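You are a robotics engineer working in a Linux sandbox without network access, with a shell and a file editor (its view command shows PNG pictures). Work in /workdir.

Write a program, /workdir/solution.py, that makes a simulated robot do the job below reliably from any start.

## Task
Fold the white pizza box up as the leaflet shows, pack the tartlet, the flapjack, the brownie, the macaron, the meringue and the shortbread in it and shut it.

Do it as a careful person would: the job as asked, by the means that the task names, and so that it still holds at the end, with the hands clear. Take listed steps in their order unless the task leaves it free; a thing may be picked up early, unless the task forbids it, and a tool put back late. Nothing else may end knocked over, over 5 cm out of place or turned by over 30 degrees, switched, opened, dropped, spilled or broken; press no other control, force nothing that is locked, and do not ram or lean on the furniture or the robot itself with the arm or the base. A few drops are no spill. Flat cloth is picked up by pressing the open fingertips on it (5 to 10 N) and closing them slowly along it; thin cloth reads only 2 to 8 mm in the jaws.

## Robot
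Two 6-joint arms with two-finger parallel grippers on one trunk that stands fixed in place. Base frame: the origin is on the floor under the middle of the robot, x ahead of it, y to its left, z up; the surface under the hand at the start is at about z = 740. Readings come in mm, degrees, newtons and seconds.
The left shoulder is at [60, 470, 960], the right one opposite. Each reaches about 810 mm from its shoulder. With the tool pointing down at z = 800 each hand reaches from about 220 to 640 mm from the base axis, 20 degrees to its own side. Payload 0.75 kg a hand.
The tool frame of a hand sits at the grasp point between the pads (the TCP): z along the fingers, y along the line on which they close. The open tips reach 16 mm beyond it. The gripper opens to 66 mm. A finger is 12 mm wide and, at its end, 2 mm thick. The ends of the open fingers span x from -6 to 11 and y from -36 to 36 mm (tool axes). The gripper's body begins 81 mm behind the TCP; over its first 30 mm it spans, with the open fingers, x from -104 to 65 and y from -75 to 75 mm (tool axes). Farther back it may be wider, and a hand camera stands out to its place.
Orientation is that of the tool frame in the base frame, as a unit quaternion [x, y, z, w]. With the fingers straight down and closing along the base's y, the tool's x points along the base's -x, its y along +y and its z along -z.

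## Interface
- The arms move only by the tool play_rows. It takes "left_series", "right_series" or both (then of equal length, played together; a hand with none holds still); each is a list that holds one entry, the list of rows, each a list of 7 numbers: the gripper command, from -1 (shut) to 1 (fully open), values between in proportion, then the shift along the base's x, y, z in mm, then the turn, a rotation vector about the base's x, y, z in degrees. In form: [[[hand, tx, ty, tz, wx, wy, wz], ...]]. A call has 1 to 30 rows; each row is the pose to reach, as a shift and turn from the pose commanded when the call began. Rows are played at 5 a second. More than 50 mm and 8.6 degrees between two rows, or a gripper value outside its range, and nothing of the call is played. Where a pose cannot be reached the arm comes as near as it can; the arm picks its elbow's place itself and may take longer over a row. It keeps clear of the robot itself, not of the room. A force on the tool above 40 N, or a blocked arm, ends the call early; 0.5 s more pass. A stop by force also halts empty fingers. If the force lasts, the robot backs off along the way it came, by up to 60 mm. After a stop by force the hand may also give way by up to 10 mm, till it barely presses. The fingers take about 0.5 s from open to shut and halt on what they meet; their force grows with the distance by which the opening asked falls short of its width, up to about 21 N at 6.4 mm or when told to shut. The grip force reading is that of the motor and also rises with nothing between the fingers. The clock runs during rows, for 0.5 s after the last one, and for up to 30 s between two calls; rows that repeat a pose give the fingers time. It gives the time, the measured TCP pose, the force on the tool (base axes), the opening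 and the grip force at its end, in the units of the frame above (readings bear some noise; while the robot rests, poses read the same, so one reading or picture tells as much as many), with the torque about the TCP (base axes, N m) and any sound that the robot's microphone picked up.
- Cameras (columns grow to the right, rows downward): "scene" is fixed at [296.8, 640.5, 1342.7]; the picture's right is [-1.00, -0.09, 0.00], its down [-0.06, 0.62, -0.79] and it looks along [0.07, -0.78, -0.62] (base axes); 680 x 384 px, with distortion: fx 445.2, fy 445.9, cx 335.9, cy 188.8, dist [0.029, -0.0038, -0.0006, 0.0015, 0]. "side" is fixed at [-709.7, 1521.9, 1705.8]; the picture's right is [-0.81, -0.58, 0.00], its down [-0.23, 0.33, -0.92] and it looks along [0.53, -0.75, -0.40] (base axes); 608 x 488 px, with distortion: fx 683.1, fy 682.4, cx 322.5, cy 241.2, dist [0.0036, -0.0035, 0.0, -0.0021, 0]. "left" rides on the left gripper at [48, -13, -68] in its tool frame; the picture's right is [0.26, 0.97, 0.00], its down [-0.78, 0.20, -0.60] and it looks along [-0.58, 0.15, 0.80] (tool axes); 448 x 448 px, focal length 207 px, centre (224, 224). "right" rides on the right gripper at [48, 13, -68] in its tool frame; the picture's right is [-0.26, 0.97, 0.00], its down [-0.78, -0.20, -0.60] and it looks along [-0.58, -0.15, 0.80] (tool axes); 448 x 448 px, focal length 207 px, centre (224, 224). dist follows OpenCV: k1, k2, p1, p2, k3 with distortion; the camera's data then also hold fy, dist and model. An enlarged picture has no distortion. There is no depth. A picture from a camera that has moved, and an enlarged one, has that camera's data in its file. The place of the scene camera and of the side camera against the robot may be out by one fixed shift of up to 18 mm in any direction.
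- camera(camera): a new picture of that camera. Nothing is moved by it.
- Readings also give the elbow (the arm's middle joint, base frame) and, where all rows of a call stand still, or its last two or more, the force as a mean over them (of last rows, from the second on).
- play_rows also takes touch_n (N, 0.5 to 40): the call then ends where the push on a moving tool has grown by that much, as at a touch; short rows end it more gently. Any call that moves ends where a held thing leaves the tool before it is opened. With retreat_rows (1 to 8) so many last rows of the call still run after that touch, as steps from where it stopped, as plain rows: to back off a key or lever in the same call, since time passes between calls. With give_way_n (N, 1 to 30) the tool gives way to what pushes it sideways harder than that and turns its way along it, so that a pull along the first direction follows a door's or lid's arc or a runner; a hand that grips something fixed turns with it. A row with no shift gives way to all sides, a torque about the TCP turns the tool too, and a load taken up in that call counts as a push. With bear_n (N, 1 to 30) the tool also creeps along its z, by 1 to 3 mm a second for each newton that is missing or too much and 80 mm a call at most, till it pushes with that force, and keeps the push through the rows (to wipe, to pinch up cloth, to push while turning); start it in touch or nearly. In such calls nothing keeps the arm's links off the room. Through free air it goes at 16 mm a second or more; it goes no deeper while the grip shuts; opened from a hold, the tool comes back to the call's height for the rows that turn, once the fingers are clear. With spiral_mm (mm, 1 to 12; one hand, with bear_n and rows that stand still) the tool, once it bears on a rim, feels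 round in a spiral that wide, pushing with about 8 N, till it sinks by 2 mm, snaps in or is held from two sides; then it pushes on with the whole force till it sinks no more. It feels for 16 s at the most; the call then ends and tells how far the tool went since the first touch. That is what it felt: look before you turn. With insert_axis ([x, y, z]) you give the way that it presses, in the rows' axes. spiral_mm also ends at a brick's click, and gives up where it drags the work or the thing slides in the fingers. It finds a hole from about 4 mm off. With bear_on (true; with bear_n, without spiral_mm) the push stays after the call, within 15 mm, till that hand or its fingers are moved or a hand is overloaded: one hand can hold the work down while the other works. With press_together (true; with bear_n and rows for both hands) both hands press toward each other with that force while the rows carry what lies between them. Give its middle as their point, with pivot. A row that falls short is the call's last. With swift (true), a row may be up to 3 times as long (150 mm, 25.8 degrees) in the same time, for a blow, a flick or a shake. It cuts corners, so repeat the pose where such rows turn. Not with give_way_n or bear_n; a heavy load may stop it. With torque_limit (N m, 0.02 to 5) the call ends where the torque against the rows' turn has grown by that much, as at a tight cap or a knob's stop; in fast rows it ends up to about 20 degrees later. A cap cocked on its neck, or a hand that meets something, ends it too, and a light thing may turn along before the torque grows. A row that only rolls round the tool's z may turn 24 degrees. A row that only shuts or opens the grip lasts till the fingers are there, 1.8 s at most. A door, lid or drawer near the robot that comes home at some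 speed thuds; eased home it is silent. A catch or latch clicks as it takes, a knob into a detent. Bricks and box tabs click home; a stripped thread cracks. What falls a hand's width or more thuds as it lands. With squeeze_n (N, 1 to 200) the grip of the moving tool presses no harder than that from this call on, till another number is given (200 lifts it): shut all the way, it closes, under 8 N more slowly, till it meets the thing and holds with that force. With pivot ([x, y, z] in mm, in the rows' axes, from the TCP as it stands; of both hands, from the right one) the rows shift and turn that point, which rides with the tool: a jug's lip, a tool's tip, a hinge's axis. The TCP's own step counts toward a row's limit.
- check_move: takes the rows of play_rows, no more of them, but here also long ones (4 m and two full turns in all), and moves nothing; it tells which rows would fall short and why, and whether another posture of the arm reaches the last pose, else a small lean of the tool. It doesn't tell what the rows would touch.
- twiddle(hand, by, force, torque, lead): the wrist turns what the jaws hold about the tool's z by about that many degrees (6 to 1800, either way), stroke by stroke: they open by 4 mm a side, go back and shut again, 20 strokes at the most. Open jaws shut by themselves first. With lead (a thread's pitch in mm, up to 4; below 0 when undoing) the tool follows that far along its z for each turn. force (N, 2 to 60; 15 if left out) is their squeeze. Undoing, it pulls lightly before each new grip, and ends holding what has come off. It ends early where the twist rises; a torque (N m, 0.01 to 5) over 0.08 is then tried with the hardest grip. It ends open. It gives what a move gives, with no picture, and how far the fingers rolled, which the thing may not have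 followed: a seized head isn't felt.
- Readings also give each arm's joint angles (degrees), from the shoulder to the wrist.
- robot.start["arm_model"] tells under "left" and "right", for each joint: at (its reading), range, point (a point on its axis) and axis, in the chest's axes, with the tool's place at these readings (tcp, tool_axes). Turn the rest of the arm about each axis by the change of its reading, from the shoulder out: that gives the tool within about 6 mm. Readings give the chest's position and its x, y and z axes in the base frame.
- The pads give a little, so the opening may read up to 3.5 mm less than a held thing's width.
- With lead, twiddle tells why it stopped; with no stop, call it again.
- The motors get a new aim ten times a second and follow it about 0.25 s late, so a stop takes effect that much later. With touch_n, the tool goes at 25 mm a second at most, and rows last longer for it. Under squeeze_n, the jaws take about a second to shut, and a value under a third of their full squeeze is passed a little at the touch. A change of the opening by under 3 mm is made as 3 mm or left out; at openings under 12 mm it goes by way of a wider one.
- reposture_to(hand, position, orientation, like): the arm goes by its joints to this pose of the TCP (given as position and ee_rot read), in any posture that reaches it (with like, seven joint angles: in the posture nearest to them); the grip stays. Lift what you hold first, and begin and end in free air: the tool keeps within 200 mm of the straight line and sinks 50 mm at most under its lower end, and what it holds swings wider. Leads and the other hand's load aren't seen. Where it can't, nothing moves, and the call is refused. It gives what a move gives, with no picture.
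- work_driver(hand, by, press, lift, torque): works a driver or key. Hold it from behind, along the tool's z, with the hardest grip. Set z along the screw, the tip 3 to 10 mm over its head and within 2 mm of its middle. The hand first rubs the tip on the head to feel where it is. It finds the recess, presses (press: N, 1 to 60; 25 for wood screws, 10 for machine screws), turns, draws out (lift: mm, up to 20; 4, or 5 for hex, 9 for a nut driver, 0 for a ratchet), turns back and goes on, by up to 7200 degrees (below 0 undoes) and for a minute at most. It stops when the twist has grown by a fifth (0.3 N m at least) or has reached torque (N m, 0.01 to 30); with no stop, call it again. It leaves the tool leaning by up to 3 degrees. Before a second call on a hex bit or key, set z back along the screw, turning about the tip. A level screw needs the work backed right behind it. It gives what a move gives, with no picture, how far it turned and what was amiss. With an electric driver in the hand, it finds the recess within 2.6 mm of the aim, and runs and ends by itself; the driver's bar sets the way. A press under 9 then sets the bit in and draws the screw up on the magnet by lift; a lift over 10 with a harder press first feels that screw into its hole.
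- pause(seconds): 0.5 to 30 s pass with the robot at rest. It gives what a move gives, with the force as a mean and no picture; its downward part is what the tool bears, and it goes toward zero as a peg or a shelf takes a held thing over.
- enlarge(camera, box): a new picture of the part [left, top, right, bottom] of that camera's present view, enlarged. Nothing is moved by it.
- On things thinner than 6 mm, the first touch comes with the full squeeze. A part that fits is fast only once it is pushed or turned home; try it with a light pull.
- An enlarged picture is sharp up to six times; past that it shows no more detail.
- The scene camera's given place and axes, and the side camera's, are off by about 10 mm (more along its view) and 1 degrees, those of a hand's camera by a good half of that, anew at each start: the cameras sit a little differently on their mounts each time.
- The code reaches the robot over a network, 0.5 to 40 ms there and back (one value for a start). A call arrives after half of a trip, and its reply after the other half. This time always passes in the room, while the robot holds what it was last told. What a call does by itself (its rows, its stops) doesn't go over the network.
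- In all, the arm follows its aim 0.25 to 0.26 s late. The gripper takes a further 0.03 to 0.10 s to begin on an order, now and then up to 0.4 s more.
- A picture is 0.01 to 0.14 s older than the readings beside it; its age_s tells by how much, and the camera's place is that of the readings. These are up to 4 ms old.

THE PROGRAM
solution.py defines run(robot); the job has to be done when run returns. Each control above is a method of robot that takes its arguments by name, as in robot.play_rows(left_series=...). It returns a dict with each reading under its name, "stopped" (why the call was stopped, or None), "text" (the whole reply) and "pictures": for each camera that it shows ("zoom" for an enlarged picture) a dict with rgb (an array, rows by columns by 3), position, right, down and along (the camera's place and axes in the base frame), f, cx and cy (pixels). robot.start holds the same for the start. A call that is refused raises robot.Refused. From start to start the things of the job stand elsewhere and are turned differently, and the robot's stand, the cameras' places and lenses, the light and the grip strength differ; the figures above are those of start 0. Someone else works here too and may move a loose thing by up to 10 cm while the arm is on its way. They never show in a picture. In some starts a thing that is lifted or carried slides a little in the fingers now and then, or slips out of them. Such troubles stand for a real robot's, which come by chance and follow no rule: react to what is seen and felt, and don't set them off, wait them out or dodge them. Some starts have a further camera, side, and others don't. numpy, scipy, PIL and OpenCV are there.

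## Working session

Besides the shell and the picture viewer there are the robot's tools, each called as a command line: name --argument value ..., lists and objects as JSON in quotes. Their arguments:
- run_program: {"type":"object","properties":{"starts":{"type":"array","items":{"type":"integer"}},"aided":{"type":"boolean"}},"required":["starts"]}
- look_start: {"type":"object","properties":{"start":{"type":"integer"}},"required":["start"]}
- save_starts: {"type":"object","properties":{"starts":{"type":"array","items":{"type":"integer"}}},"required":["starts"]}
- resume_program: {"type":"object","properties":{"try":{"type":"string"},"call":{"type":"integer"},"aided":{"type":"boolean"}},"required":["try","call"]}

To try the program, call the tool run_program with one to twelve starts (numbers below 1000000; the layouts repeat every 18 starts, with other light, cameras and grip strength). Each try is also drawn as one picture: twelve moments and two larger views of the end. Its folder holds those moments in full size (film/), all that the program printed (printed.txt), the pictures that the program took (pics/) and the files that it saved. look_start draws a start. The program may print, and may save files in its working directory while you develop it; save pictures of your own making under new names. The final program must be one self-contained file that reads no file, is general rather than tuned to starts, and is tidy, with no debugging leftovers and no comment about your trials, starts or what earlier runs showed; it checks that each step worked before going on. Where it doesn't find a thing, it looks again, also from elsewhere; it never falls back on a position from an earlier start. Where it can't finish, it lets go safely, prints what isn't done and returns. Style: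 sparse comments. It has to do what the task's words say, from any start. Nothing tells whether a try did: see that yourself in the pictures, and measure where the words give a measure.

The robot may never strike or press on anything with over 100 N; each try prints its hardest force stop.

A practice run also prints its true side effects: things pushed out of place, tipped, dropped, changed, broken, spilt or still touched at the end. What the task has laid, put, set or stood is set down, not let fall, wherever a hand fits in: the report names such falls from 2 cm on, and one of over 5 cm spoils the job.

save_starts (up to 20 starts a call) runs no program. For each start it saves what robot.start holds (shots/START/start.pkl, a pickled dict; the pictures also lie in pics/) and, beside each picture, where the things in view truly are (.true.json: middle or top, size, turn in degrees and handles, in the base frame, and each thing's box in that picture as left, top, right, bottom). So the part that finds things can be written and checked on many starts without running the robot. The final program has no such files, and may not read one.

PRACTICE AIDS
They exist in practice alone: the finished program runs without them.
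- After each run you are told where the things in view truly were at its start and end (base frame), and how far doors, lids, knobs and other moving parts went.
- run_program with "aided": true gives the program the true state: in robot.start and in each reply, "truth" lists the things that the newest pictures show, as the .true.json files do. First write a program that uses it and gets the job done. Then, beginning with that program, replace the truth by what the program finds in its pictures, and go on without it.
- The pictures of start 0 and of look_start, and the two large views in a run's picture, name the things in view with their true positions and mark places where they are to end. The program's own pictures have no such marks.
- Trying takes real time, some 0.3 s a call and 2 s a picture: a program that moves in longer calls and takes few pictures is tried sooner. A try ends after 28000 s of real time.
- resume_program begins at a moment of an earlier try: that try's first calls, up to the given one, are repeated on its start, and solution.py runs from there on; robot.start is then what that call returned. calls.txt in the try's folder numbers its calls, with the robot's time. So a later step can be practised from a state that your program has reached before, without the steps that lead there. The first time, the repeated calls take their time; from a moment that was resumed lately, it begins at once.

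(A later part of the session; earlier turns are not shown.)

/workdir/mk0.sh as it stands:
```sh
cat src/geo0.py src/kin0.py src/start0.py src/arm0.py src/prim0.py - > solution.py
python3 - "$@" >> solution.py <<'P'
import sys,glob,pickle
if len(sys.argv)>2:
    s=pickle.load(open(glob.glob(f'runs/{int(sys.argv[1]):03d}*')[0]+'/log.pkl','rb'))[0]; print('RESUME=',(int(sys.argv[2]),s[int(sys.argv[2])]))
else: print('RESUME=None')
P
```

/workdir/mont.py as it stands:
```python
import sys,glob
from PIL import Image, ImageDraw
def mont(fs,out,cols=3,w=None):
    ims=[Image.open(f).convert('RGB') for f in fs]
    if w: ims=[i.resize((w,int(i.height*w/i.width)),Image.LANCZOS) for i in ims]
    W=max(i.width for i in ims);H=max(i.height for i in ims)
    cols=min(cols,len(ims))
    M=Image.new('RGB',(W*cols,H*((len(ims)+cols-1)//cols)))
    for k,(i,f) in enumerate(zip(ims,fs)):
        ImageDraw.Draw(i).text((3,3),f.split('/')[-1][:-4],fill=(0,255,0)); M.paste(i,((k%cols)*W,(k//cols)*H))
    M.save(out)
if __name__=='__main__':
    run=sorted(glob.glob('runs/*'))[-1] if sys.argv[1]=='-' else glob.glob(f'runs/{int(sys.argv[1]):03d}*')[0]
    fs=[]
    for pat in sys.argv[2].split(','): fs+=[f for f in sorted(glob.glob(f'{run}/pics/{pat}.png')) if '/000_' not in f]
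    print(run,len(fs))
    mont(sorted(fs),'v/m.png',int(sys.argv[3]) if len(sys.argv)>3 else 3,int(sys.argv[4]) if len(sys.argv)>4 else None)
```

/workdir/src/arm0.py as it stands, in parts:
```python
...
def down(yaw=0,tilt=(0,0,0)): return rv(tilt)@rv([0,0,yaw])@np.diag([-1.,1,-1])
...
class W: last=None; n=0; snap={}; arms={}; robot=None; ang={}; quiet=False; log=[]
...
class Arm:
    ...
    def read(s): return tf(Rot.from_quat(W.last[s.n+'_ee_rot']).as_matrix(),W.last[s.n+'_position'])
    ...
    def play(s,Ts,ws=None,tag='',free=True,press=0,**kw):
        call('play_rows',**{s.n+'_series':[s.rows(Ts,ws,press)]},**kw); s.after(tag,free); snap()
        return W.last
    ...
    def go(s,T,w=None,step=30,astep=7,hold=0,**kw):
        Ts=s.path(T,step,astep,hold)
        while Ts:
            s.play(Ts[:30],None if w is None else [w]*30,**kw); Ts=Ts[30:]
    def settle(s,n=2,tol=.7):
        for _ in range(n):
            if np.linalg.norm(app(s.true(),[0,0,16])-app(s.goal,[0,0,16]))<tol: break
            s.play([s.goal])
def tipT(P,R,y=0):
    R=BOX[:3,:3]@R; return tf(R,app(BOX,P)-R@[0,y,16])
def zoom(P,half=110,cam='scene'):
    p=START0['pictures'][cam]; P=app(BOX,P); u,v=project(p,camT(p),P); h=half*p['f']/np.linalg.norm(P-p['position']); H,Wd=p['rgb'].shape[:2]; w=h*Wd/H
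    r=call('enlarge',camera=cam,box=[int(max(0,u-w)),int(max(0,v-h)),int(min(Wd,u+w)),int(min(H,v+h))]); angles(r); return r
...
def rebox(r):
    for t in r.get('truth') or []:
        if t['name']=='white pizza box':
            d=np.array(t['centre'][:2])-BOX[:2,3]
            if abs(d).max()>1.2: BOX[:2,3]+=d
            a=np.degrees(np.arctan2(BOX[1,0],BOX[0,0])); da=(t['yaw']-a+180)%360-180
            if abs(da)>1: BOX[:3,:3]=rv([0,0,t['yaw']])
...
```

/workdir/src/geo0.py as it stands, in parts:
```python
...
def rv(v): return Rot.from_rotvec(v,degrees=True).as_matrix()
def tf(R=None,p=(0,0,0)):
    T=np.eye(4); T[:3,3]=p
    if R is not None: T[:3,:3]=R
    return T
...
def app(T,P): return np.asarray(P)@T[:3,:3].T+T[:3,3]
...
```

resume_program --try "016_start0" --call 71 --aided true

```text
start 0: the program ran to its end; ended at 135 s after 40 calls; force stops 1, the hardest at 40 N; side effects: none; picture: runs/017_start0/film.png
truly, at the start (base frame, mm): white pizza box middle [452.0, -228.0, 741.0], turned -175.0 degrees; tartlet middle [434.0, 248.0, 753.0], turned -114.0 degrees; white pizza box inside top [452.0, -230.0, 743.0], turned -175.0 degrees; flapjack middle [395.0, 176.0, 753.0], turned -30.0 degrees; brownie middle [510.0, 208.0, 754.0], turned -123.0 degrees; macaron middle [471.0, 135.0, 754.0], turned -111.0 degrees; meringue middle [586.0, 167.0, 754.0], turned -25.0 degrees; shortbread middle [547.0, 95.0, 752.0], turned -32.0 degrees; white pizza box right front ear middle [315.0, -108.0, 741.0], turned to -0.0 degrees (shut 90.0, open 0.0); white pizza box right side middle [327.0, -240.0, 741.0], turned to 0.0 degrees (shut 90.0, open 0.0); white pizza box front wall middle [440.0, -98.0, 741.0], turned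 to -0.0 degrees (shut 90.0, open 0.0); small baking tray middle [490.0, 171.0, 744.0], turned -118.0 degrees; white pizza box wall top middle [437.0, -70.0, 741.0], turned to 0.0 degrees (shut 90.0, open 0.0); white pizza box inner wall middle [435.0, -44.0, 741.0], turned to 0.0 degrees (shut 90.0, open 0.0); white pizza box right back ear middle [339.0, -369.0, 741.0], turned to 0.0 degrees (shut 90.0, open 0.0); white pizza box left front ear middle [564.0, -84.0, 741.0], turned to -0.0 degrees (shut 90.0, open 0.0)
truly, at the end (base frame, mm): white pizza box middle [522.0, -218.0, 741.0], turned 175.0 degrees; tartlet middle [434.0, 248.0, 753.0], turned -114.0 degrees; white pizza box inside top [522.0, -220.0, 743.0], turned 175.0 degrees; flapjack middle [395.0, 176.0, 753.0], turned -30.0 degrees; brownie middle [510.0, 208.0, 754.0], turned -123.0 degrees; macaron middle [471.0, 135.0, 754.0], turned -111.0 degrees; meringue middle [586.0, 167.0, 754.0], turned -25.0 degrees; shortbread middle [547.0, 95.0, 752.0], turned -32.0 degrees; white pizza box right side middle [414.0, -209.0, 765.0], turned to 72.3 degrees (shut 90.0, open 0.0); white pizza box right back ear middle [403.0, -339.0, 764.0], turned to -0.1 degrees (shut 90.0, open 0.0); white pizza box right front ear middle [425.0, -77.0, 764.0], turned to -0.2 degrees (shut 90.0, open 0.0); white pizza box back wall middle [511.0, -348.0, 741.0], turned to 0.0 degrees (shut 90.0, open 0.0); white pizza box front wall middle [533.0, -88.0, 742.0], turned to 0.3 degrees (shut 90.0, open 0.0); white pizza box wall top middle [535.0, -60.0, 742.0], turned to 0.0 degrees (shut 90.0, open 0.0); white pizza box left side middle [647.0, -228.0, 742.0], turned to 0.5 degrees (shut 90.0, open 0.0); white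 pizza box inner wall middle [537.0, -34.0, 742.0], turned to -0.0 degrees (shut 90.0, open 0.0)
truly, parts that move: white pizza box right front ear turns from 90 (shut) to 0 (open) degrees: -0 at the start, -6.8 to 0.1 on the way, -0.2 at the end; white pizza box right side turns from 90 (shut) to 0 (open) degrees: 0 at the start, 0 to 138.3 on the way, 72.3 at the end; white pizza box front wall turns from 90 (shut) to 0 (open) degrees: -0 at the start, -0 to 0.9 on the way, 0.3 at the end; white pizza box wall top turns from 90 (shut) to 0 (open) degrees: 0 at the start, 0 to 0 on the way, 0 at the end; white pizza box inner wall turns from 90 (shut) to 0 (open) degrees: 0 at the start, 0 to 0 on the way, -0 at the end; white pizza box right back ear turns from 90 (shut) to 0 (open) degrees: 0 at the start, -6.8 to 0 on the way, -0.1 at the end; white pizza box left front ear turns from 90 (shut) to 0 (open) degrees: -0 at the start, -0 to -0 on the way, -0 at the end; white pizza box back wall turns from 90 (shut) to 0 (open) degrees: 0.1 at the start, -1.7 to 2.1 on the way, 0 at the end
 [-28 -35  11] w 44.5 12.5 
    {'right side': 73.3} ([467.0, -226.0, 742.0], -177.0, 0)
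#75 r shut [112.6   1.5  20.6] e [7.6 1.5 6.7] F [13  7 25] [-45 -31   0] w 44.5 20.9 
    {'right side': 73.8} ([467.0, -225.0, 742.0], -177.0, 0)
#77 r shut [111.3   1.2  20.6] e [ 9.6  1.2 10.3] F [17  9 30] [  3 -36 -14] w 44.5 21.1 
    {'right side': 74.5} ([468.0, -225.0, 742.0], -177.0, 0)
#79 r shut [108.8   0.2  20.8] e [10.4  0.2 14.3] F [-2  1  2] [  1 -12   2] w 44.5 21.3 stopped in row 4 (right hand): the force on the tool passed its limit at 40 N (the reading
    {'right side': 74.8} ([471.0, -223.0, 742.0], -177.0, 0)
#81 r shut [100.3  -2.8  20.3] e [ 4.6 -2.8 16.8] F [16  8 28] [ 15 -38 -23] w 44.5 20.8 
    {'right side': 73.2} ([479.0, -220.0, 742.0], -177.0, 0)
#83 r open [111.1  -1.3  26. ] e [-4.6 -1.3  0.1] F [-4 -2  0] [-16  -1  -2] w 61.4 0.1 
    {'right side': 70.5} ([476.0, -223.0, 742.0], -177.0, 0)
#85 r shut [108.2  -0.2  20.2] e [-0.2 -0.2  2.6] F [8 3 7] [-22 -15   2] w 44.5 12.4 
#86 r shut [106.3  -0.4  20.5] e [ 1.3 -0.4  6.5] F [ 9  5 15] [-22 -23  12] w 44.5 21.3 
#87 r shut [104.2  -1.2  20.2] e [ 2.5 -1.2 10. ] F [ 8  4 19] [ -4 -33   3] w 44.2 20.7 
#88 r shut [101.3  -2.6  20.3] e [ 3.  -2.6 13.8] F [13  5 24] [ -9 -28 -13] w 44.2 20.7 
#89 r shut [100.9  -2.7  20.4] e [ 5.2 -2.7 16.9] F [16  7 30] [  6 -34  -8] w 44.2 20.1 
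#91 r open [110.9  -1.6  26.1] e [-4.8 -1.6  0.2] F [-6 -2  2] [ 8 -3 -2] w 61.8 0.1 
    {'right side': 72.2, 'front wall': 0.9} ([481.0, -220.0, 745.0], -177.0, 2)
    {} ([480.0, -220.0, 744.0], -177.0, 1)
#98 r press [100.3   0.5  19.3] e [-2.4  0.5  0.5] F [ 2  2 17] [15 24  6] w 60.8 0.1 
    {'right side': 71.8, 'back wall': 2.1} ([503.0, -220.0, 749.0], -179.0, 4)
#102 r press [73.7 -1.4 19.9] e [ 1.  -1.4  1.1] F [ 6  1 12] [ 9 21 -2] w 63.0 0.1 
    {'right side': 74.2, 'back wall': 0.0, 'front wall': 0.5} ([501.0, -221.0, 741.0], 178.0, 0)
#104 r shut [64.8 -1.8 11.5] e [ 6.8 -1.8  1.2] F [10  4 18] [ 4  5 -5] w 28.8 0.0 
    {'right side': 121.8} ([514.0, -219.0, 741.0], 176.0, 0)
#106 r flat [66.9 -3.2  7.2] e [ 7.2 -3.2  1.2] F [ 4  0 15] [  9 -35  -4] w 31.7 3.9 
    {} ([515.0, -219.0, 741.0], 176.0, 0)
UNREACHABLE right 27.7
UNREACHABLE right 19.7
#108 r open [60.2 -0.6 36.4] e [-6.2 -0.6  9.8] F [6 3 1] [-1  8  1] w 64.3 0.1 
    {'right side': 72.3, 'left side': 0.5} ([522.0, -218.0, 741.0], 175.0, 0)
UNREACHABLE right 10.8
UNREACHABLE right 1.9
    {} ([522.0, -218.0, 741.0], 175.0, 0)
```

```bash
cd /workdir; cat > src/prim0.py <<'E'
def two(I,O,side=1,y=0):
    d=np.array(O,float)-I; psi=np.degrees(np.arctan2(d[1],d[0])); w=float(np.hypot(*d))
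    return tipT([side*I[0],y,I[1]+2.2*max(0,np.sin(np.radians(psi)))],down(-90,[0,-side*psi,0]),-side*w/2),w
def polar(th,r,off=1.4,h=101.5):
    t=np.radians(th); return np.array([h+r*np.cos(t)+off*np.sin(t),1.4+r*np.sin(t)-off*np.cos(t)])
E
sh mk0.sh 16 71 <<'E'
def main(R,L):
    R.go(two([90,25],[90+62*.67,25+62*.74])[0],w=66)
    rebox(zoom([120,0,30],50))
    R.go(two([60,50],[126,50])[0],w=66)
    R.go(two([51,10],[117,13])[0],w=66,step=15); R.settle(1)
    I=[51,2.8]
    R.go(two(I,[117,6])[0],press=14,hold=1,tag='press'); rebox(zoom([90,0,30],60))
    def arc(Os,tag,press=14):
        P=[two(I,O) for O in Os]; R.play([p[0] for p in P],[p[1] for p in P],press=press,tag=tag); zoom([90,0,30],60)
    arc([(115,12),(112,19),(109,26),(105,32),(103,34),(103,34)],'hook')
    arc([polar(t,r) for t,r in ((95,34),(105,36),(115,37),(125,38),(125,38))],'a')
    arc([polar(t,r) for t,r in ((135,38),(145,38),(145,38))],'b')
    arc([polar(t,r) for t,r in ((152,36),(160,33),(160,33))],'c')
    arc([polar(t,r) for t,r in ((165,30),(170,28),(173,26),(173,26))],'d',press=18)
    arc([polar(t,r) for t,r in ((170,28),(165,30),(160,33),(160,33))],'c',press=0)
    arc([polar(t,r) for t,r in ((152,36),(145,38),(145,38))],'b',press=4)
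    arc([polar(t,r) for t,r in ((135,38),(125,38),(115,37),(105,36),(95,34),(85,33),(80,30),(80,30))],'a',press=10)
    R.go(two([51,70],[51+66*.9,70+66*.42])[0],w=66,step=15); zoom([90,0,30],160)
E
```

```text
(no output)
```

resume_program --try "016_start0" --call 71 --aided true

```text
start 0: the program crashed; ended at 80 s after 14 calls; force stops 0; side effects: tb box is still touched; tb box right side is still touched; picture: runs/018_start0/film.png
truly, at the start (base frame, mm): white pizza box middle [452.0, -228.0, 741.0], turned -175.0 degrees; tartlet middle [434.0, 248.0, 753.0], turned -114.0 degrees; white pizza box inside top [452.0, -230.0, 743.0], turned -175.0 degrees; flapjack middle [395.0, 176.0, 753.0], turned -30.0 degrees; brownie middle [510.0, 208.0, 754.0], turned -123.0 degrees; macaron middle [471.0, 135.0, 754.0], turned -111.0 degrees; meringue middle [586.0, 167.0, 754.0], turned -25.0 degrees; shortbread middle [547.0, 95.0, 752.0], turned -32.0 degrees; white pizza box right front ear middle [315.0, -108.0, 741.0], turned to -0.0 degrees (shut 90.0, open 0.0); white pizza box right side middle [327.0, -240.0, 741.0], turned to 0.0 degrees (shut 90.0, open 0.0); white pizza box front wall middle [440.0, -98.0, 741.0], turned to -0.0 degrees (shut 90.0, open 0.0); small baking tray middle [490.0, 171.0, 744.0], turned -118.0 degrees; white pizza box wall top middle [437.0, -70.0, 741.0], turned to 0.0 degrees (shut 90.0, open 0.0); white pizza box inner wall middle [435.0, -44.0, 741.0], turned to 0.0 degrees (shut 90.0, open 0.0); white pizza box right back ear middle [339.0, -369.0, 741.0], turned to 0.0 degrees (shut 90.0, open 0.0); white pizza box left front ear middle [564.0, -84.0, 741.0], turned to -0.0 degrees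 (shut 90.0, open 0.0)
truly, at the end (base frame, mm): white pizza box middle [474.0, -227.0, 741.0], turned -178.0 degrees; tartlet middle [434.0, 248.0, 753.0], turned -114.0 degrees; white pizza box inside top [474.0, -229.0, 743.0], turned -178.0 degrees; flapjack middle [395.0, 176.0, 753.0], turned -30.0 degrees; brownie middle [510.0, 208.0, 754.0], turned -123.0 degrees; macaron middle [471.0, 135.0, 754.0], turned -111.0 degrees; meringue middle [586.0, 167.0, 754.0], turned -25.0 degrees; shortbread middle [547.0, 95.0, 752.0], turned -32.0 degrees; white pizza box right side middle [390.0, -231.0, 758.0], turned to 137.2 degrees (shut 90.0, open 0.0); white pizza box right back ear middle [394.0, -361.0, 760.0], turned to -6.7 degrees (shut 90.0, open 0.0); white pizza box right front ear middle [382.0, -99.0, 760.0], turned to -6.8 degrees (shut 90.0, open 0.0); white pizza box back wall middle [480.0, -358.0, 741.0], turned to 0.1 degrees (shut 90.0, open 0.0); white pizza box front wall middle [468.0, -97.0, 742.0], turned to 0.2 degrees (shut 90.0, open 0.0); white pizza box wall top middle [467.0, -69.0, 742.0], turned to 0.1 degrees (shut 90.0, open 0.0); white pizza box left side middle [600.0, -222.0, 742.0], turned to 0.0 degrees (shut 90.0, open 0.0); white pizza box inner wall middle [466.0, -43.0, 742.0], turned to 0.1 degrees (shut 90.0, open 0.0)
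truly, parts that move: white pizza box right front ear turns from 90 (shut) to 0 (open) degrees: -0 at the start, -6.8 to -0 on the way, -6.8 at the end; white pizza box right side turns from 90 (shut) to 0 (open) degrees: 0 at the start, 0 to 137.3 on the way, 137.2 at the end; white pizza box front wall turns from 90 (shut) to 0 (open) degrees: -0 at the start, -0 to 0.3 on the way, 0.2 at the end; white pizza box wall top turns from 90 (shut) to 0 (open) degrees: 0 at the start, 0 to 0.1 on the way, 0.1 at the end; white pizza box inner wall turns from 90 (shut) to 0 (open) degrees: 0 at the start, 0 to 0.1 on the way, 0.1 at the end; white pizza box right back ear turns from 90 (shut) to 0 (open) degrees: 0 at the start, -6.8 to 0 on the way, -6.7 at the end; white pizza box left front ear turns from 90 (shut) to 0 (open) degrees: -0 at the start, -0 to -0 on the way, -0 at the end; white pizza box back wall turns from 90 (shut) to 0 (open) degrees: 0.1 at the start, -1.6 to 0.1 on the way, 0.1 at the end
    {'right side': 72.2, 'back wall': -1.2} ([474.0, -227.0, 751.0], -178.0, 3)
#77 r press [84.   2.   4.7] e [0.  2.  0.2] F [ 2  2 13] [17 42 -8] w 64.6 0.0 
    {'right side': 72.0, 'back wall': 0.1} ([474.0, -228.0, 741.0], -178.0, 0)
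#79 r hook [76.9  1.6 19.1] e [-0.1  1.6 -0.4] F [ 3  2 13] [ 6 38 -7] w 59.2 0.0 
    {'right side': 97.7} ([474.0, -227.0, 741.0], -178.0, 0)
#81 r a [66.5  1.  19.3] e [ 0.6  1.  -0.3] F [ 5  2 15] [ 1 17 -2] w 41.3 0.0 
    {'right side': 125.0} ([474.0, -227.0, 741.0], -178.0, 0)
#83 r b [66.6  0.6 14.9] e [ 5.6  0.6 -0.3] F [10  4 18] [ 7 -1 -4] w 27.8 0.1 
    {'right side': 137.3, 'right back ear': -6.8, 'right front ear': -6.8} ([474.0, -227.0, 741.0], -178.0, 0)
Traceback (most recent call last):
  File "solution.py", line 191, in run
    try: main(R,L)
         ~~~~^^^^^
  File "solution.py", line 210, in main
    arc([polar(t,r) for t,r in ((152,36),(160,33),(160,33))],'c')
    ~~~^^^^^^^^^^^^^^^^^^^^^^^^^^^^^^^^^^^^^^^^^^^^^^^^^^^^^^^^^^
  File "solution.py", line 206, in arc
    P=[two(I,O) for O in Os]; R.play([p[0] for p in P],[p[1] for p in P],press=press,tag=tag); zoom([90,0,30],60)
                              ~~~~~~^^^^^^^^^^^^^^^^^^^^^^^^^^^^^^^^^^^^^^^^^^^^^^^^^^^^^^^^^
  File "solution.py", line 149, in play
    call('play_rows',**{s.n+'_series':[s.rows(Ts,ws,press)]},**kw); s.after(tag,free); snap()
    ~~~~^^^^^^^^^^^^^^^^^^^^^^^^^^^^^^^^^^^^^^^^^^^^^^^^^^^^^^^^^^
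  File "solution.py", line 103, in call
    W.n+=1; r=getattr(W.robot,name)(**kw)
              ~~~~~~~~~~~~~~~~~~~~~^^^^^^
Refused: row 2 steps farther than a row can; nothing moved
```

```bash
cd /workdir; cat > src/prim0.py <<'E'
def cs(a): return np.array([np.cos(np.radians(a)),np.sin(np.radians(a))])
def polar(th,r,off=1.4): return np.array([0,1.4])+r*cs(th)+off*cs(th-90)
class Flap:
    def __init__(s,A,name,H,deg,L,sgn=1):
        s.A=A; s.name=name; s.F=tf(rv([0,0,deg]),[*H,0]); s.L=L; s.sgn=sgn
    def P(s,x,psi,w,z=2.8):
        R=s.F[:3,:3]@down(-90*s.sgn,[0,-psi,0])
        return tipT(app(s.F,[x,0,z+2.2*max(0,cs(psi)[1])]),R,-s.sgn*w/2)
    def look(s,half=60):
        r=zoom(app(s.F,[10,0,20]),half); return r
    def play(s,x,seq,press,tag,push=0):
        Ts=[];ws=[]; prev=s.state
        for psi,w,sq in seq:
            n=int(max(1,np.ceil(abs(psi-prev[0])/5),np.ceil(abs(w-prev[1])/6)))
            for t in np.arange(1,n+1)/n:
                p,ww,q=np.array(prev)*(1-t)+t*np.array([psi,w,sq]); Ts.append(s.P(x,p,ww)); ws.append(ww-q)
            prev=(psi,w,sq)
        s.state=prev
        s.A.play(Ts,ws,press=s.F[:3,:3]@[-push,0,-press] if press else 0,tag=tag)
    def land(s,x,psi,w,press,high=None):
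        A=s.A
        if high: A.go(s.P(x,psi,w,high),w=w)
        A.go(s.P(x,psi,w,9),w=w,step=15); A.settle(2,1)
        A.go(s.P(x,psi,w),press=press,hold=1,tag='land'); s.state=(psi,w,0)
    def touch(s,x,th,psi):
        e=polar(th,s.L)-[x,2.8]; d=e@cs(psi+90); return e@cs(psi)-.115*max(d,0),d
    def roll(s,x,th0,psi0,psis):
        from scipy.optimize import brentq
        d0=s.touch(x,th0,psi0)[1]; out=[]
        for a in psis:
            th=brentq(lambda t:s.touch(x,t,a)[1]-d0,a-20,a+90); out.append((a,s.touch(x,th,a)[0],th))
        return out
    def run(s,last=172):
        A=s.A; x=-12; w0=s.L-x; v=-np.degrees(2.7/(w0+2))
        s.land(x,v,min(65,w0+7),22,30)
        s.play(x,[(v,w0,1),(v,w0,7),(v,w0,7)],24,'close')
        r=s.roll(x,0,v,[4,8,12,8,4,0])
        s.play(x,[(a,w,q) for (a,w,t),q in zip(r,(9,10,10,9,7,5))],26,'mini',2); s.look()
        s.play(x,[(0,w0+4,0),(0,w0+4,0),(v,w0+4,0)],22,'open'); s.look()
        s.play(x,[(v,w0,1),(v,w0,7),(v,w0,7)],24,'close')
        r=s.roll(x,3,v,[4,10,16,22,28,34,40,45])
        s.play(x,[(a,w,q) for (a,w,t),q in zip(r,(9,11,11,11,10,8,7,6))],26,'main',2); print('   want',r[-1]); s.look()
        s.play(x,[(45,w0+6,0),(20,w0+6,0),(0,w0+6,0)],10,'open'); rebox(s.look())
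        th=W.ang[s.name]; w1=s.touch(x,th,0)[0]
        s.play(x,[(0,w1,2),(12,w1-3,6),(25,w1-12,6),(38,w1-24,5),(45,12,3)],20,'over'); s.look()
        s.play(x,[(45,12,0),(25,35,0),(5,w0+4,0),(0,w0+6,0)],8,'open'); rebox(s.look())
        x=-s.L-5
        s.land(x,0,66,14)
        seq=[]
        for t,r in ((80,20),(95,27),(110,30),(125,31),(140,31),(152,29),(162,27),(last,25),(last+4,25),(last+4,25)):
            d=polar(t,r)-[x,2.8]; seq.append((np.degrees(np.arctan2(d[1],d[0])),np.hypot(*d),0))
        s.play(x,seq[:5],14,'flat'); s.look()
        s.play(x,seq[5:],16,'flat'); s.look()
        s.play(x,seq[-4::-1]+[(5,66,0)],7,'back'); s.look()
        A.go(s.P(x,5,66,70),step=15); rebox(s.look())
E
sh mk0.sh <<'E'
def main(R,L):
    L.go(tf(down(-60),[100,170,1050]))
    Flap(R,'right lid wing',(98.3,270),0,39.1).run()
E
```

```text
(no output)
```

run_program --starts '[0]' --aided true

```text
start 0: the program ran to its end; ended at 47 s after 33 calls; force stops 1, the hardest at 41 N; side effects: none; picture: runs/019_start0/film.png
truly, at the start (base frame, mm): white pizza box middle [452.0, -228.0, 741.0], turned -175.0 degrees; tartlet middle [434.0, 248.0, 753.0], turned -114.0 degrees; white pizza box inside top [452.0, -230.0, 743.0], turned -175.0 degrees; flapjack middle [395.0, 176.0, 753.0], turned -30.0 degrees; brownie middle [510.0, 208.0, 754.0], turned -123.0 degrees; macaron middle [471.0, 135.0, 754.0], turned -111.0 degrees; meringue middle [586.0, 167.0, 754.0], turned -25.0 degrees; shortbread middle [547.0, 95.0, 752.0], turned -32.0 degrees; white pizza box right front ear middle [315.0, -108.0, 741.0], turned to -0.0 degrees (shut 90.0, open 0.0); white pizza box right side middle [327.0, -240.0, 741.0], turned to 0.0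 degrees (shut 90.0, open 0.0); white pizza box front wall middle [440.0, -98.0, 741.0], turned to -0.0 degrees (shut 90.0, open 0.0); small baking tray middle [490.0, 171.0, 744.0], turned -118.0 degrees; white pizza box wall top middle [437.0, -70.0, 741.0], turned to 0.0 degrees (shut 90.0, open 0.0); white pizza box inner wall middle [435.0, -44.0, 741.0], turned to 0.0 degrees (shut 90.0, open 0.0); white pizza box right back ear middle [339.0, -369.0, 741.0], turned to 0.0 degrees (shut 90.0, open 0.0); white pizza box left front ear middle [564.0, -84.0, 741.0], turned to -0.0 degrees (shut 90.0, open 0.0)
truly, at the end (base frame, mm): white pizza box middle [493.0, -223.0, 741.0], turned -173.0 degrees; tartlet middle [434.0, 248.0, 753.0], turned -114.0 degrees; white pizza box inside top [493.0, -225.0, 743.0], turned -173.0 degrees; flapjack middle [395.0, 176.0, 753.0], turned -30.0 degrees; brownie middle [510.0, 208.0, 754.0], turned -123.0 degrees; macaron middle [471.0, 135.0, 754.0], turned -111.0 degrees; meringue middle [586.0, 167.0, 754.0], turned -25.0 degrees; shortbread middle [547.0, 95.0, 752.0], turned -32.0 degrees; white pizza box right lid wing middle [411.0, -494.0, 752.0], turned to 34.1 degrees (shut 90.0, open 0.0); white pizza box lid middle [522.0, -478.0, 741.0], turned to 0.0 degrees (shut 90.0, open 0.0); white pizza box right back ear middle [383.0, -367.0, 742.0], turned to 0.3 degrees (shut 90.0, open 0.0); white pizza box lid flap middle [536.0, -598.0, 742.0], turned to 0.5 degrees (shut 90.0, open 0.0); white pizza box back wall middle [508.0, -353.0, 741.0], turned to -0.0 degrees (shut 90.0, open 0.0); white pizza box left lid wing middle [638.0, -468.0, 742.0], turned to 0.2 degrees (shut 90.0, open 0.0); white pizza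 box right side middle [368.0, -237.0, 742.0], turned to 0.1 degrees (shut 90.0, open 0.0); white pizza box left back ear middle [632.0, -338.0, 742.0], turned to 0.1 degrees (shut 90.0, open 0.0)
truly, parts that move: white pizza box right front ear turns from 90 (shut) to 0 (open) degrees: -0 at the start, -0 to -0 on the way, -0 at the end; white pizza box right side turns from 90 (shut) to 0 (open) degrees: 0 at the start, 0 to 0.1 on the way, 0.1 at the end; white pizza box front wall turns from 90 (shut) to 0 (open) degrees: -0 at the start, -0 to -0 on the way, -0 at the end; white pizza box wall top turns from 90 (shut) to 0 (open) degrees: 0 at the start, 0 to 0 on the way, 0 at the end; white pizza box inner wall turns from 90 (shut) to 0 (open) degrees: 0 at the start, 0 to 0 on the way, 0 at the end; white pizza box right back ear turns from 90 (shut) to 0 (open) degrees: 0 at the start, 0 to 0.3 on the way, 0.3 at the end; white pizza box left front ear turns from 90 (shut) to 0 (open) degrees: -0 at the start, -0 to -0 on the way, -0 at the end; white pizza box back wall turns from 90 (shut) to 0 (open) degrees: -0 at the start, -0.1 to 0.1 on the way, -0 at the end
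#8 r land [117.1 270.2   1.6] e [1.8 0.2 0.3] F [ 3 -3 22] [13 57 -1] w 57.3 0.0 
#9 r close [111.9 270.3   1.6] e [0.1 0.3 0.1] F [ 2 -1 24] [13 60  1] w 47.4 5.9 
#10 r mini [112.  270.    3.1] e [0.1 0.  0.3] F [-3  0 14] [7 3 7] w 46.1 0.1 
    {} ([452.0, -228.0, 742.0], -175.0, 0)
#12 r open [113.7 270.    1.8] e [-0.1 -0.   0.4] F [-5  0 10] [  4 -14  -1] w 55.0 0.1 
    {'right lid wing': 0.8} ([452.0, -228.0, 742.0], -175.0, 0)
#14 r close [113.9 270.2   1.7] e [2.  0.2 0.2] F [ 1 -1 20] [15 63  4] w 49.0 10.1 
#15 r main [107.7 270.2  18.3] e [ 5.6  0.2 -1.9] F [10  0 30] [-6 13 -5] w 40.3 5.5 
   want (45, np.float64(44.733750666362184), 63.87244702539789)
    {'right lid wing': 54.7} ([451.0, -229.0, 742.0], -175.0, 0)
#17 r open [120.3 270.2   3.5] e [5.5 0.2 0.7] F [ 3  1 10] [ 7 23  1] w 55.4 0.0 
    {'right lid wing': 24.6} ([452.0, -228.0, 742.0], -175.0, 0)
#19 r over [108.7 270.2  17.4] e [18.2  0.2  8.8] F [-1  0  8] [-1  5 -4] w 43.2 0.1 stopped in row 12 (right hand): the force on the tool passed its limit at 41 N (the readin
    {'right lid wing': 27.4, 'lid flap': 0.5} ([454.0, -228.0, 742.0], -175.0, 0)
#21 r open [114.7 271.6   2.9] e [-0.2  1.6  0.1] F [-3  1  0] [0 4 0] w 57.3 1.0 
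    {'right lid wing': 25.6} ([455.0, -227.0, 742.0], -174.0, 0)
#25 r land [ 86.7 270.1   2.9] e [-0.5  0.1  0.1] F [ 2 -1 12] [12 51  0] w 65.6 0.0 
#26 r flat [ 68.8 271.1  17.5] e [4.  1.1 3.4] F [ 9  0 17] [ -7 -11   8] w 33.6 9.9 
    {'right lid wing': 67.8} ([474.0, -221.0, 742.0], -171.0, 0)
#28 r flat [ 68.4 272.3   8.1] e [4.5 2.3 4.3] F [10  0 24] [ 9 23 21] w 28.8 19.7 
    {'right lid wing': 32.0} ([490.0, -222.0, 742.0], -172.0, 0)
#30 r back [ 84.7 269.9   5.8] e [-2.4 -0.1 -0.1] F [-4  1  0] [2 6 2] w 65.9 0.0 
    {'right lid wing': 34.1} ([493.0, -223.0, 742.0], -173.0, 0)
    {} ([493.0, -223.0, 741.0], -173.0, 0)
```

```bash
cd /workdir; python3 mont.py 19 '*zoom' 4 450
```

```text
runs/019_start0 10
```

View /workdir/v/m.png

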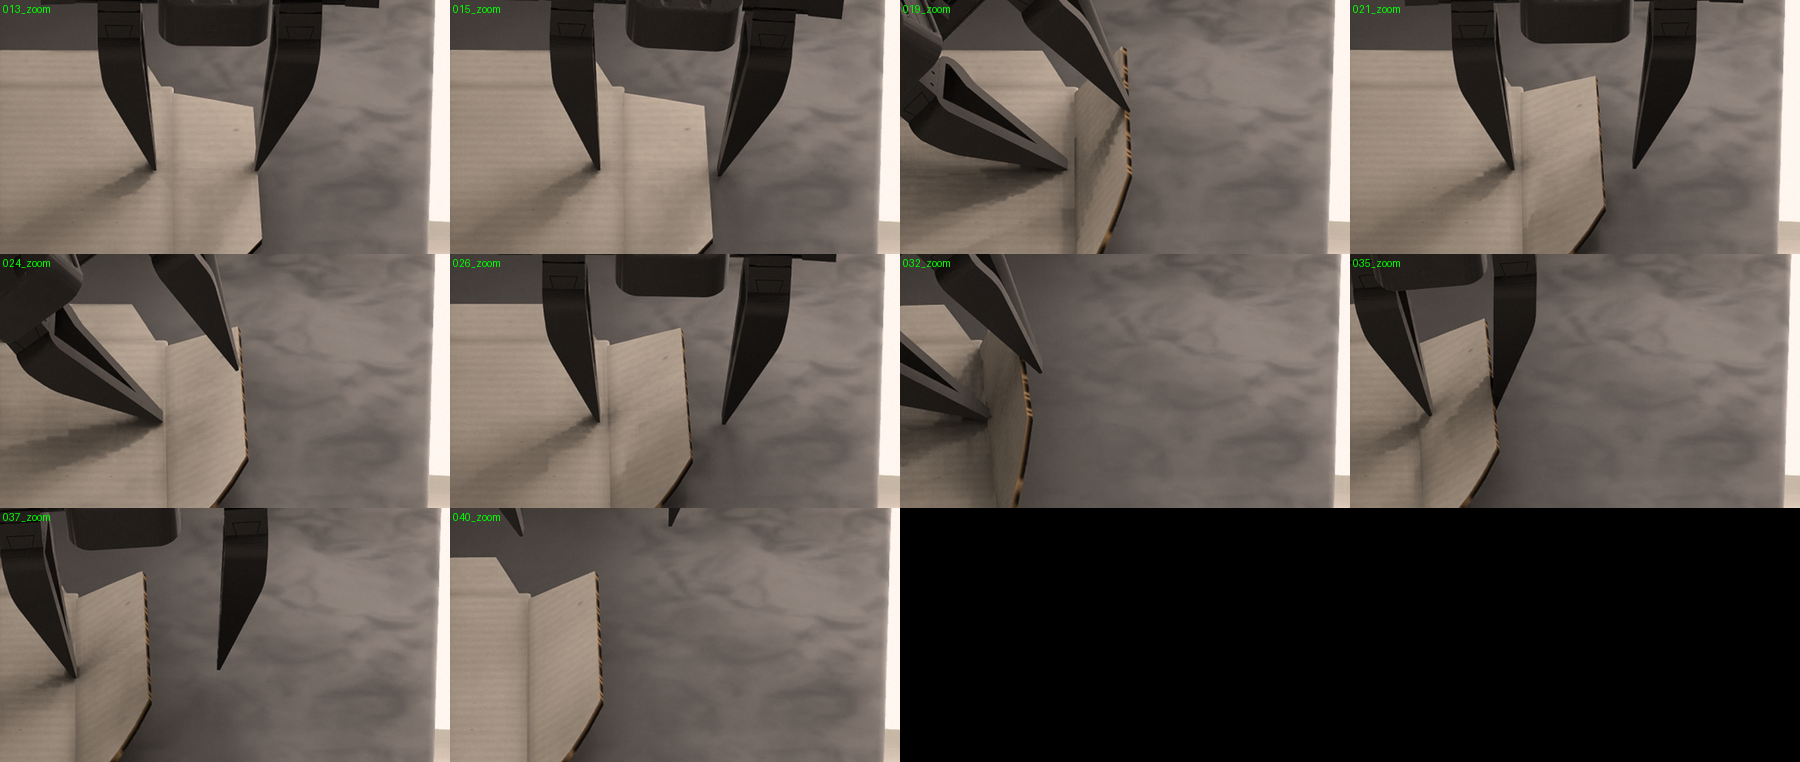

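```bash
cd /workdir; python3 - <<'E'
s=open('src/prim0.py').read()
s=s[:s.index('    def run(')]
s+='''    def bite(s):
        A=s.A; x=-12; w0=s.L-x; v=-np.degrees(2.7/(w0+2))
        s.land(x,v,min(65,w0+7),22,30)
        s.play(x,[(v,w0,1),(v,w0,8),(v,w0,8),(v,w0,8)],24,'close')
        r=s.roll(x,0,v,[4,10,16,22,28,34,40,45])
        s.play(x,[(a,w,q) for (a,w,t),q in zip(r,(10,11,11,10,8,7,6,6))],26,'bite',2); s.look()
        s.play(x,[(45,w0+6,0),(20,w0+8,0),(0,w0+8,0)],8,'open'); rebox(s.look())
    def lift(s):
        a,w,q=s.state; s.A.go(s.A.goal@tf(None,[0,0,-5]))
    def over(s,top=125):
        th=W.ang[s.name]; x=max(-s.L-5,polar(th,s.L)[0]+3.5-66-.115*s.L*cs(th)[1])
        s.lift(); s.land(x,0,66,14); w1=s.touch(x,th,0)[0]; print('   x',x,w1)
        seq=[(0,w1,3)]; d0=s.touch(x,th,0)[1]
        for t in np.arange(th+10,top+5,10):
            e=polar(t,s.L)-[x,2.8]; n=np.hypot(*e); a=min(45,np.degrees(np.arctan2(e[1],e[0])-np.arcsin(min(1,d0/n))))
            a=max(a,seq[-1][0]); seq.append((a,s.touch(x,t,a)[0],3))
        seq.append(seq[-1]); print('  ',np.array(seq)[::2,:2].T.round().tolist())
        s.play(x,seq,16,'over'); s.look()
        s.play(x,[(a,w+2,0) for a,w,q in seq[-3::-2]]+[(0,66,0)],7,'open'); rebox(s.look())
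    def flat(s,last=172):
        x=-s.L-5; s.lift(); s.land(x,0,66,14); seq=[]
        for t,r in ((80,20),(95,27),(110,30),(125,31),(140,31),(152,29),(162,27),(last,25),(last+4,25),(last+4,25)):
            d=polar(t,r)-[x,2.8]; seq.append((np.degrees(np.arctan2(d[1],d[0])),np.hypot(*d),0))
        s.play(x,seq[:5],14,'flat'); s.look()
        s.play(x,seq[5:],16,'flat'); s.look()
        s.play(x,seq[-4::-1]+[(5,66,0)],7,'back'); s.look()
    def away(s):
        s.A.go(tf(None,[0,0,70])@s.A.goal,step=20); rebox(s.look())
'''
open('src/prim0.py','w').write(s)
E
sh mk0.sh 19 17 <<'E'
def main(R,L):
    f=Flap(R,'right lid wing',(98.3,270),0,39.1); f.state=(0,57,0); rebox(f.look())
    f.over(); f.flat(); f.away()
E
```

```text
(no output)
```

resume_program --try "019_start0" --call 17 --aided true

```text
start 0: the program ran to its end; ended at 54 s after 23 calls; force stops 0; side effects: none; picture: runs/020_start0/film.png
truly, at the start (base frame, mm): white pizza box middle [452.0, -228.0, 741.0], turned -175.0 degrees; tartlet middle [434.0, 248.0, 753.0], turned -114.0 degrees; white pizza box inside top [452.0, -230.0, 743.0], turned -175.0 degrees; flapjack middle [395.0, 176.0, 753.0], turned -30.0 degrees; brownie middle [510.0, 208.0, 754.0], turned -123.0 degrees; macaron middle [471.0, 135.0, 754.0], turned -111.0 degrees; meringue middle [586.0, 167.0, 754.0], turned -25.0 degrees; shortbread middle [547.0, 95.0, 752.0], turned -32.0 degrees; white pizza box right front ear middle [315.0, -108.0, 741.0], turned to -0.0 degrees (shut 90.0, open 0.0); white pizza box right side middle [327.0, -240.0, 741.0], turned to 0.0 degrees (shut 90.0, open 0.0); white pizza box front wall middle [440.0, -98.0, 741.0], turned to -0.0 degrees (shut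 90.0, open 0.0); small baking tray middle [490.0, 171.0, 744.0], turned -118.0 degrees; white pizza box wall top middle [437.0, -70.0, 741.0], turned to 0.0 degrees (shut 90.0, open 0.0); white pizza box inner wall middle [435.0, -44.0, 741.0], turned to 0.0 degrees (shut 90.0, open 0.0); white pizza box right back ear middle [339.0, -369.0, 741.0], turned to 0.0 degrees (shut 90.0, open 0.0); white pizza box left front ear middle [564.0, -84.0, 741.0], turned to -0.0 degrees (shut 90.0, open 0.0)
truly, at the end (base frame, mm): white pizza box middle [470.0, -223.0, 742.0], turned -171.0 degrees; tartlet middle [434.0, 248.0, 753.0], turned -114.0 degrees; white pizza box inside top [470.0, -224.0, 743.0], turned -171.0 degrees; flapjack middle [395.0, 176.0, 753.0], turned -30.0 degrees; brownie middle [510.0, 208.0, 754.0], turned -123.0 degrees; macaron middle [471.0, 135.0, 754.0], turned -111.0 degrees; meringue middle [586.0, 167.0, 754.0], turned -25.0 degrees; shortbread middle [547.0, 95.0, 752.0], turned -32.0 degrees; white pizza box right lid wing middle [409.0, -496.0, 759.0], turned to 66.3 degrees (shut 90.0, open 0.0); white pizza box lid middle [512.0, -476.0, 741.0], turned to 0.1 degrees (shut 90.0, open 0.0); white pizza box right back ear middle [367.0, -371.0, 742.0], turned to 0.1 degrees (shut 90.0, open 0.0); white pizza box lid flap middle [531.0, -595.0, 742.0], turned to 0.3 degrees (shut 90.0, open 0.0); white pizza box back wall middle [491.0, -352.0, 742.0], turned to -0.1 degrees (shut 90.0, open 0.0); white pizza box left lid wing middle [627.0, -460.0, 742.0], turned to 0.5 degrees (shut 90.0, open 0.0); white pizza box left back ear middle [615.0, -331.0, 742.0], turned to -0.0 degrees (shut 90.0, open 0.0); white pizza box right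 side middle [346.0, -243.0, 742.0], turned to 0.1 degrees (shut 90.0, open 0.0)
truly, parts that move: white pizza box right front ear turns from 90 (shut) to 0 (open) degrees: -0 at the start, -0 to -0 on the way, -0 at the end; white pizza box right side turns from 90 (shut) to 0 (open) degrees: 0 at the start, 0 to 0.1 on the way, 0.1 at the end; white pizza box front wall turns from 90 (shut) to 0 (open) degrees: -0 at the start, -0 to -0 on the way, -0 at the end; white pizza box wall top turns from 90 (shut) to 0 (open) degrees: 0 at the start, 0 to 0 on the way, 0 at the end; white pizza box inner wall turns from 90 (shut) to 0 (open) degrees: 0 at the start, 0 to 0 on the way, 0 at the end; white pizza box right back ear turns from 90 (shut) to 0 (open) degrees: 0 at the start, 0 to 0.1 on the way, 0.1 at the end; white pizza box left front ear turns from 90 (shut) to 0 (open) degrees: -0 at the start, -0 to -0 on the way, -0 at the end; white pizza box back wall turns from 90 (shut) to 0 (open) degrees: -0 at the start, -0.3 to -0 on the way, -0.1 at the end
    {'right lid wing': 24.6} ([452.0, -228.0, 742.0], -175.0, 0)
#23 r land [104.8 269.9   3. ] e [ 1.7 -0.1  0.2] F [ 4 -2 18] [ 9 52 -2] w 64.6 0.1 
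   x -28.23788160949395 62.80738701355657
   [[0.0, 11.0, 22.0, 33.0, 43.0, 45.0], [63.0, 59.0, 54.0, 47.0, 38.0, 25.0]]
#24 r over [ 91.5 270.3  19.2] e [12.5  0.3  5.9] F [17 -2 31] [-6 -7  7] w 30.4 16.3 
    {'right lid wing': 73.0} ([456.0, -225.0, 742.0], -173.0, 0)
#26 r open [106.6 270.7   3.4] e [3.5 0.7 0.6] F [1 0 6] [ 7 19 -1] w 64.6 0.0 
    {'right lid wing': 36.0} ([460.0, -224.0, 742.0], -172.0, 0)
#32 r land [ 88.6 269.2   3.4] e [ 1.4 -0.8  0.6] F [ 3 -1 14] [ 5 37  7] w 65.0 0.0 
#33 r flat [ 65.9 269.   13.3] e [ 1.1 -1.  -0.8] F [ 8 -3 20] [ 2 17 -3] w 26.2 0.0 
    {'right lid wing': 123.2} ([463.0, -222.0, 742.0], -171.0, 0)
#35 r flat [ 73.9 269.8   4.5] e [10.1 -0.2  0.7] F [11 -2 25] [  3 -32   0] w 23.7 9.2 
    {'right lid wing': 103.2} ([463.0, -222.0, 742.0], -171.0, 0)
#37 r back [ 88.6 270.7   6.6] e [1.6 0.7 0.7] F [0 1 6] [ 4 21  0] w 65.6 0.1 
    {'right lid wing': 66.3, 'left lid wing': 0.5} ([470.0, -223.0, 742.0], -171.0, 0)
    {} ([470.0, -223.0, 742.0], -171.0, 0)
```

```bash
cd /workdir; python3 mont.py 20 '*zoom' 3 600
```

```text
runs/020_start0 7
```

View /workdir/v/m.png

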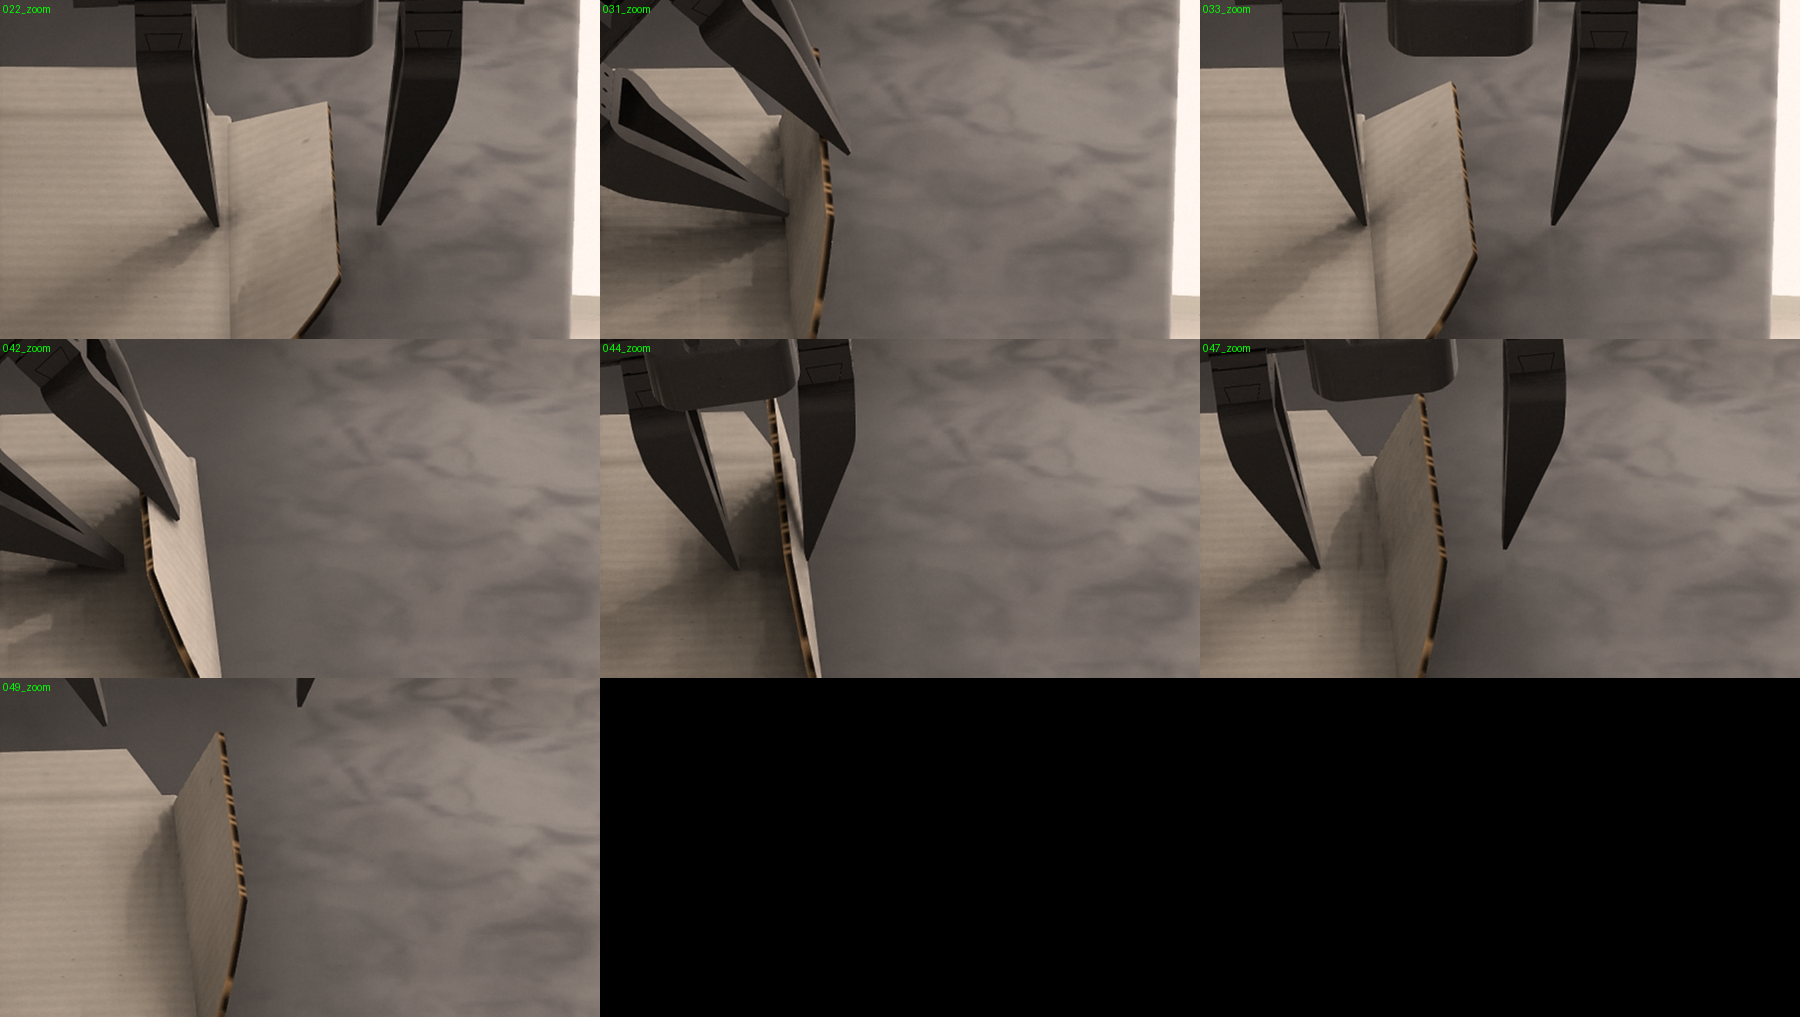

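```bash
cd /workdir; sh mk0.sh 20 37 <<'E'
def main(R,L):
    f=Flap(R,'right lid wing',(98.3,270),0,39.1); f.away()
    s=f; x=-s.L-6; s.land(x,0,66,20,40); seq=[]; s.look()
    for t,r in ((80,14),(95,22),(110,27),(125,30),(140,31),(152,30),(162,29),(170,28),(176,27),(180,27),(180,27)):
        d=polar(t,r)-[x,2.8]; seq.append((np.degrees(np.arctan2(d[1],d[0])),np.hypot(*d),0))
    s.play(x,seq[:4],20,'flat'); s.look()
    s.play(x,seq[4:6],20,'flat'); s.look()
    s.play(x,seq[6:8],20,'flat'); s.look()
    s.play(x,seq[8:],22,'flat'); s.look()
    s.play(x,seq[-4::-1]+[(5,66,0)],7,'back'); s.look()
    f.away()
E
```

```text
(no output)
```

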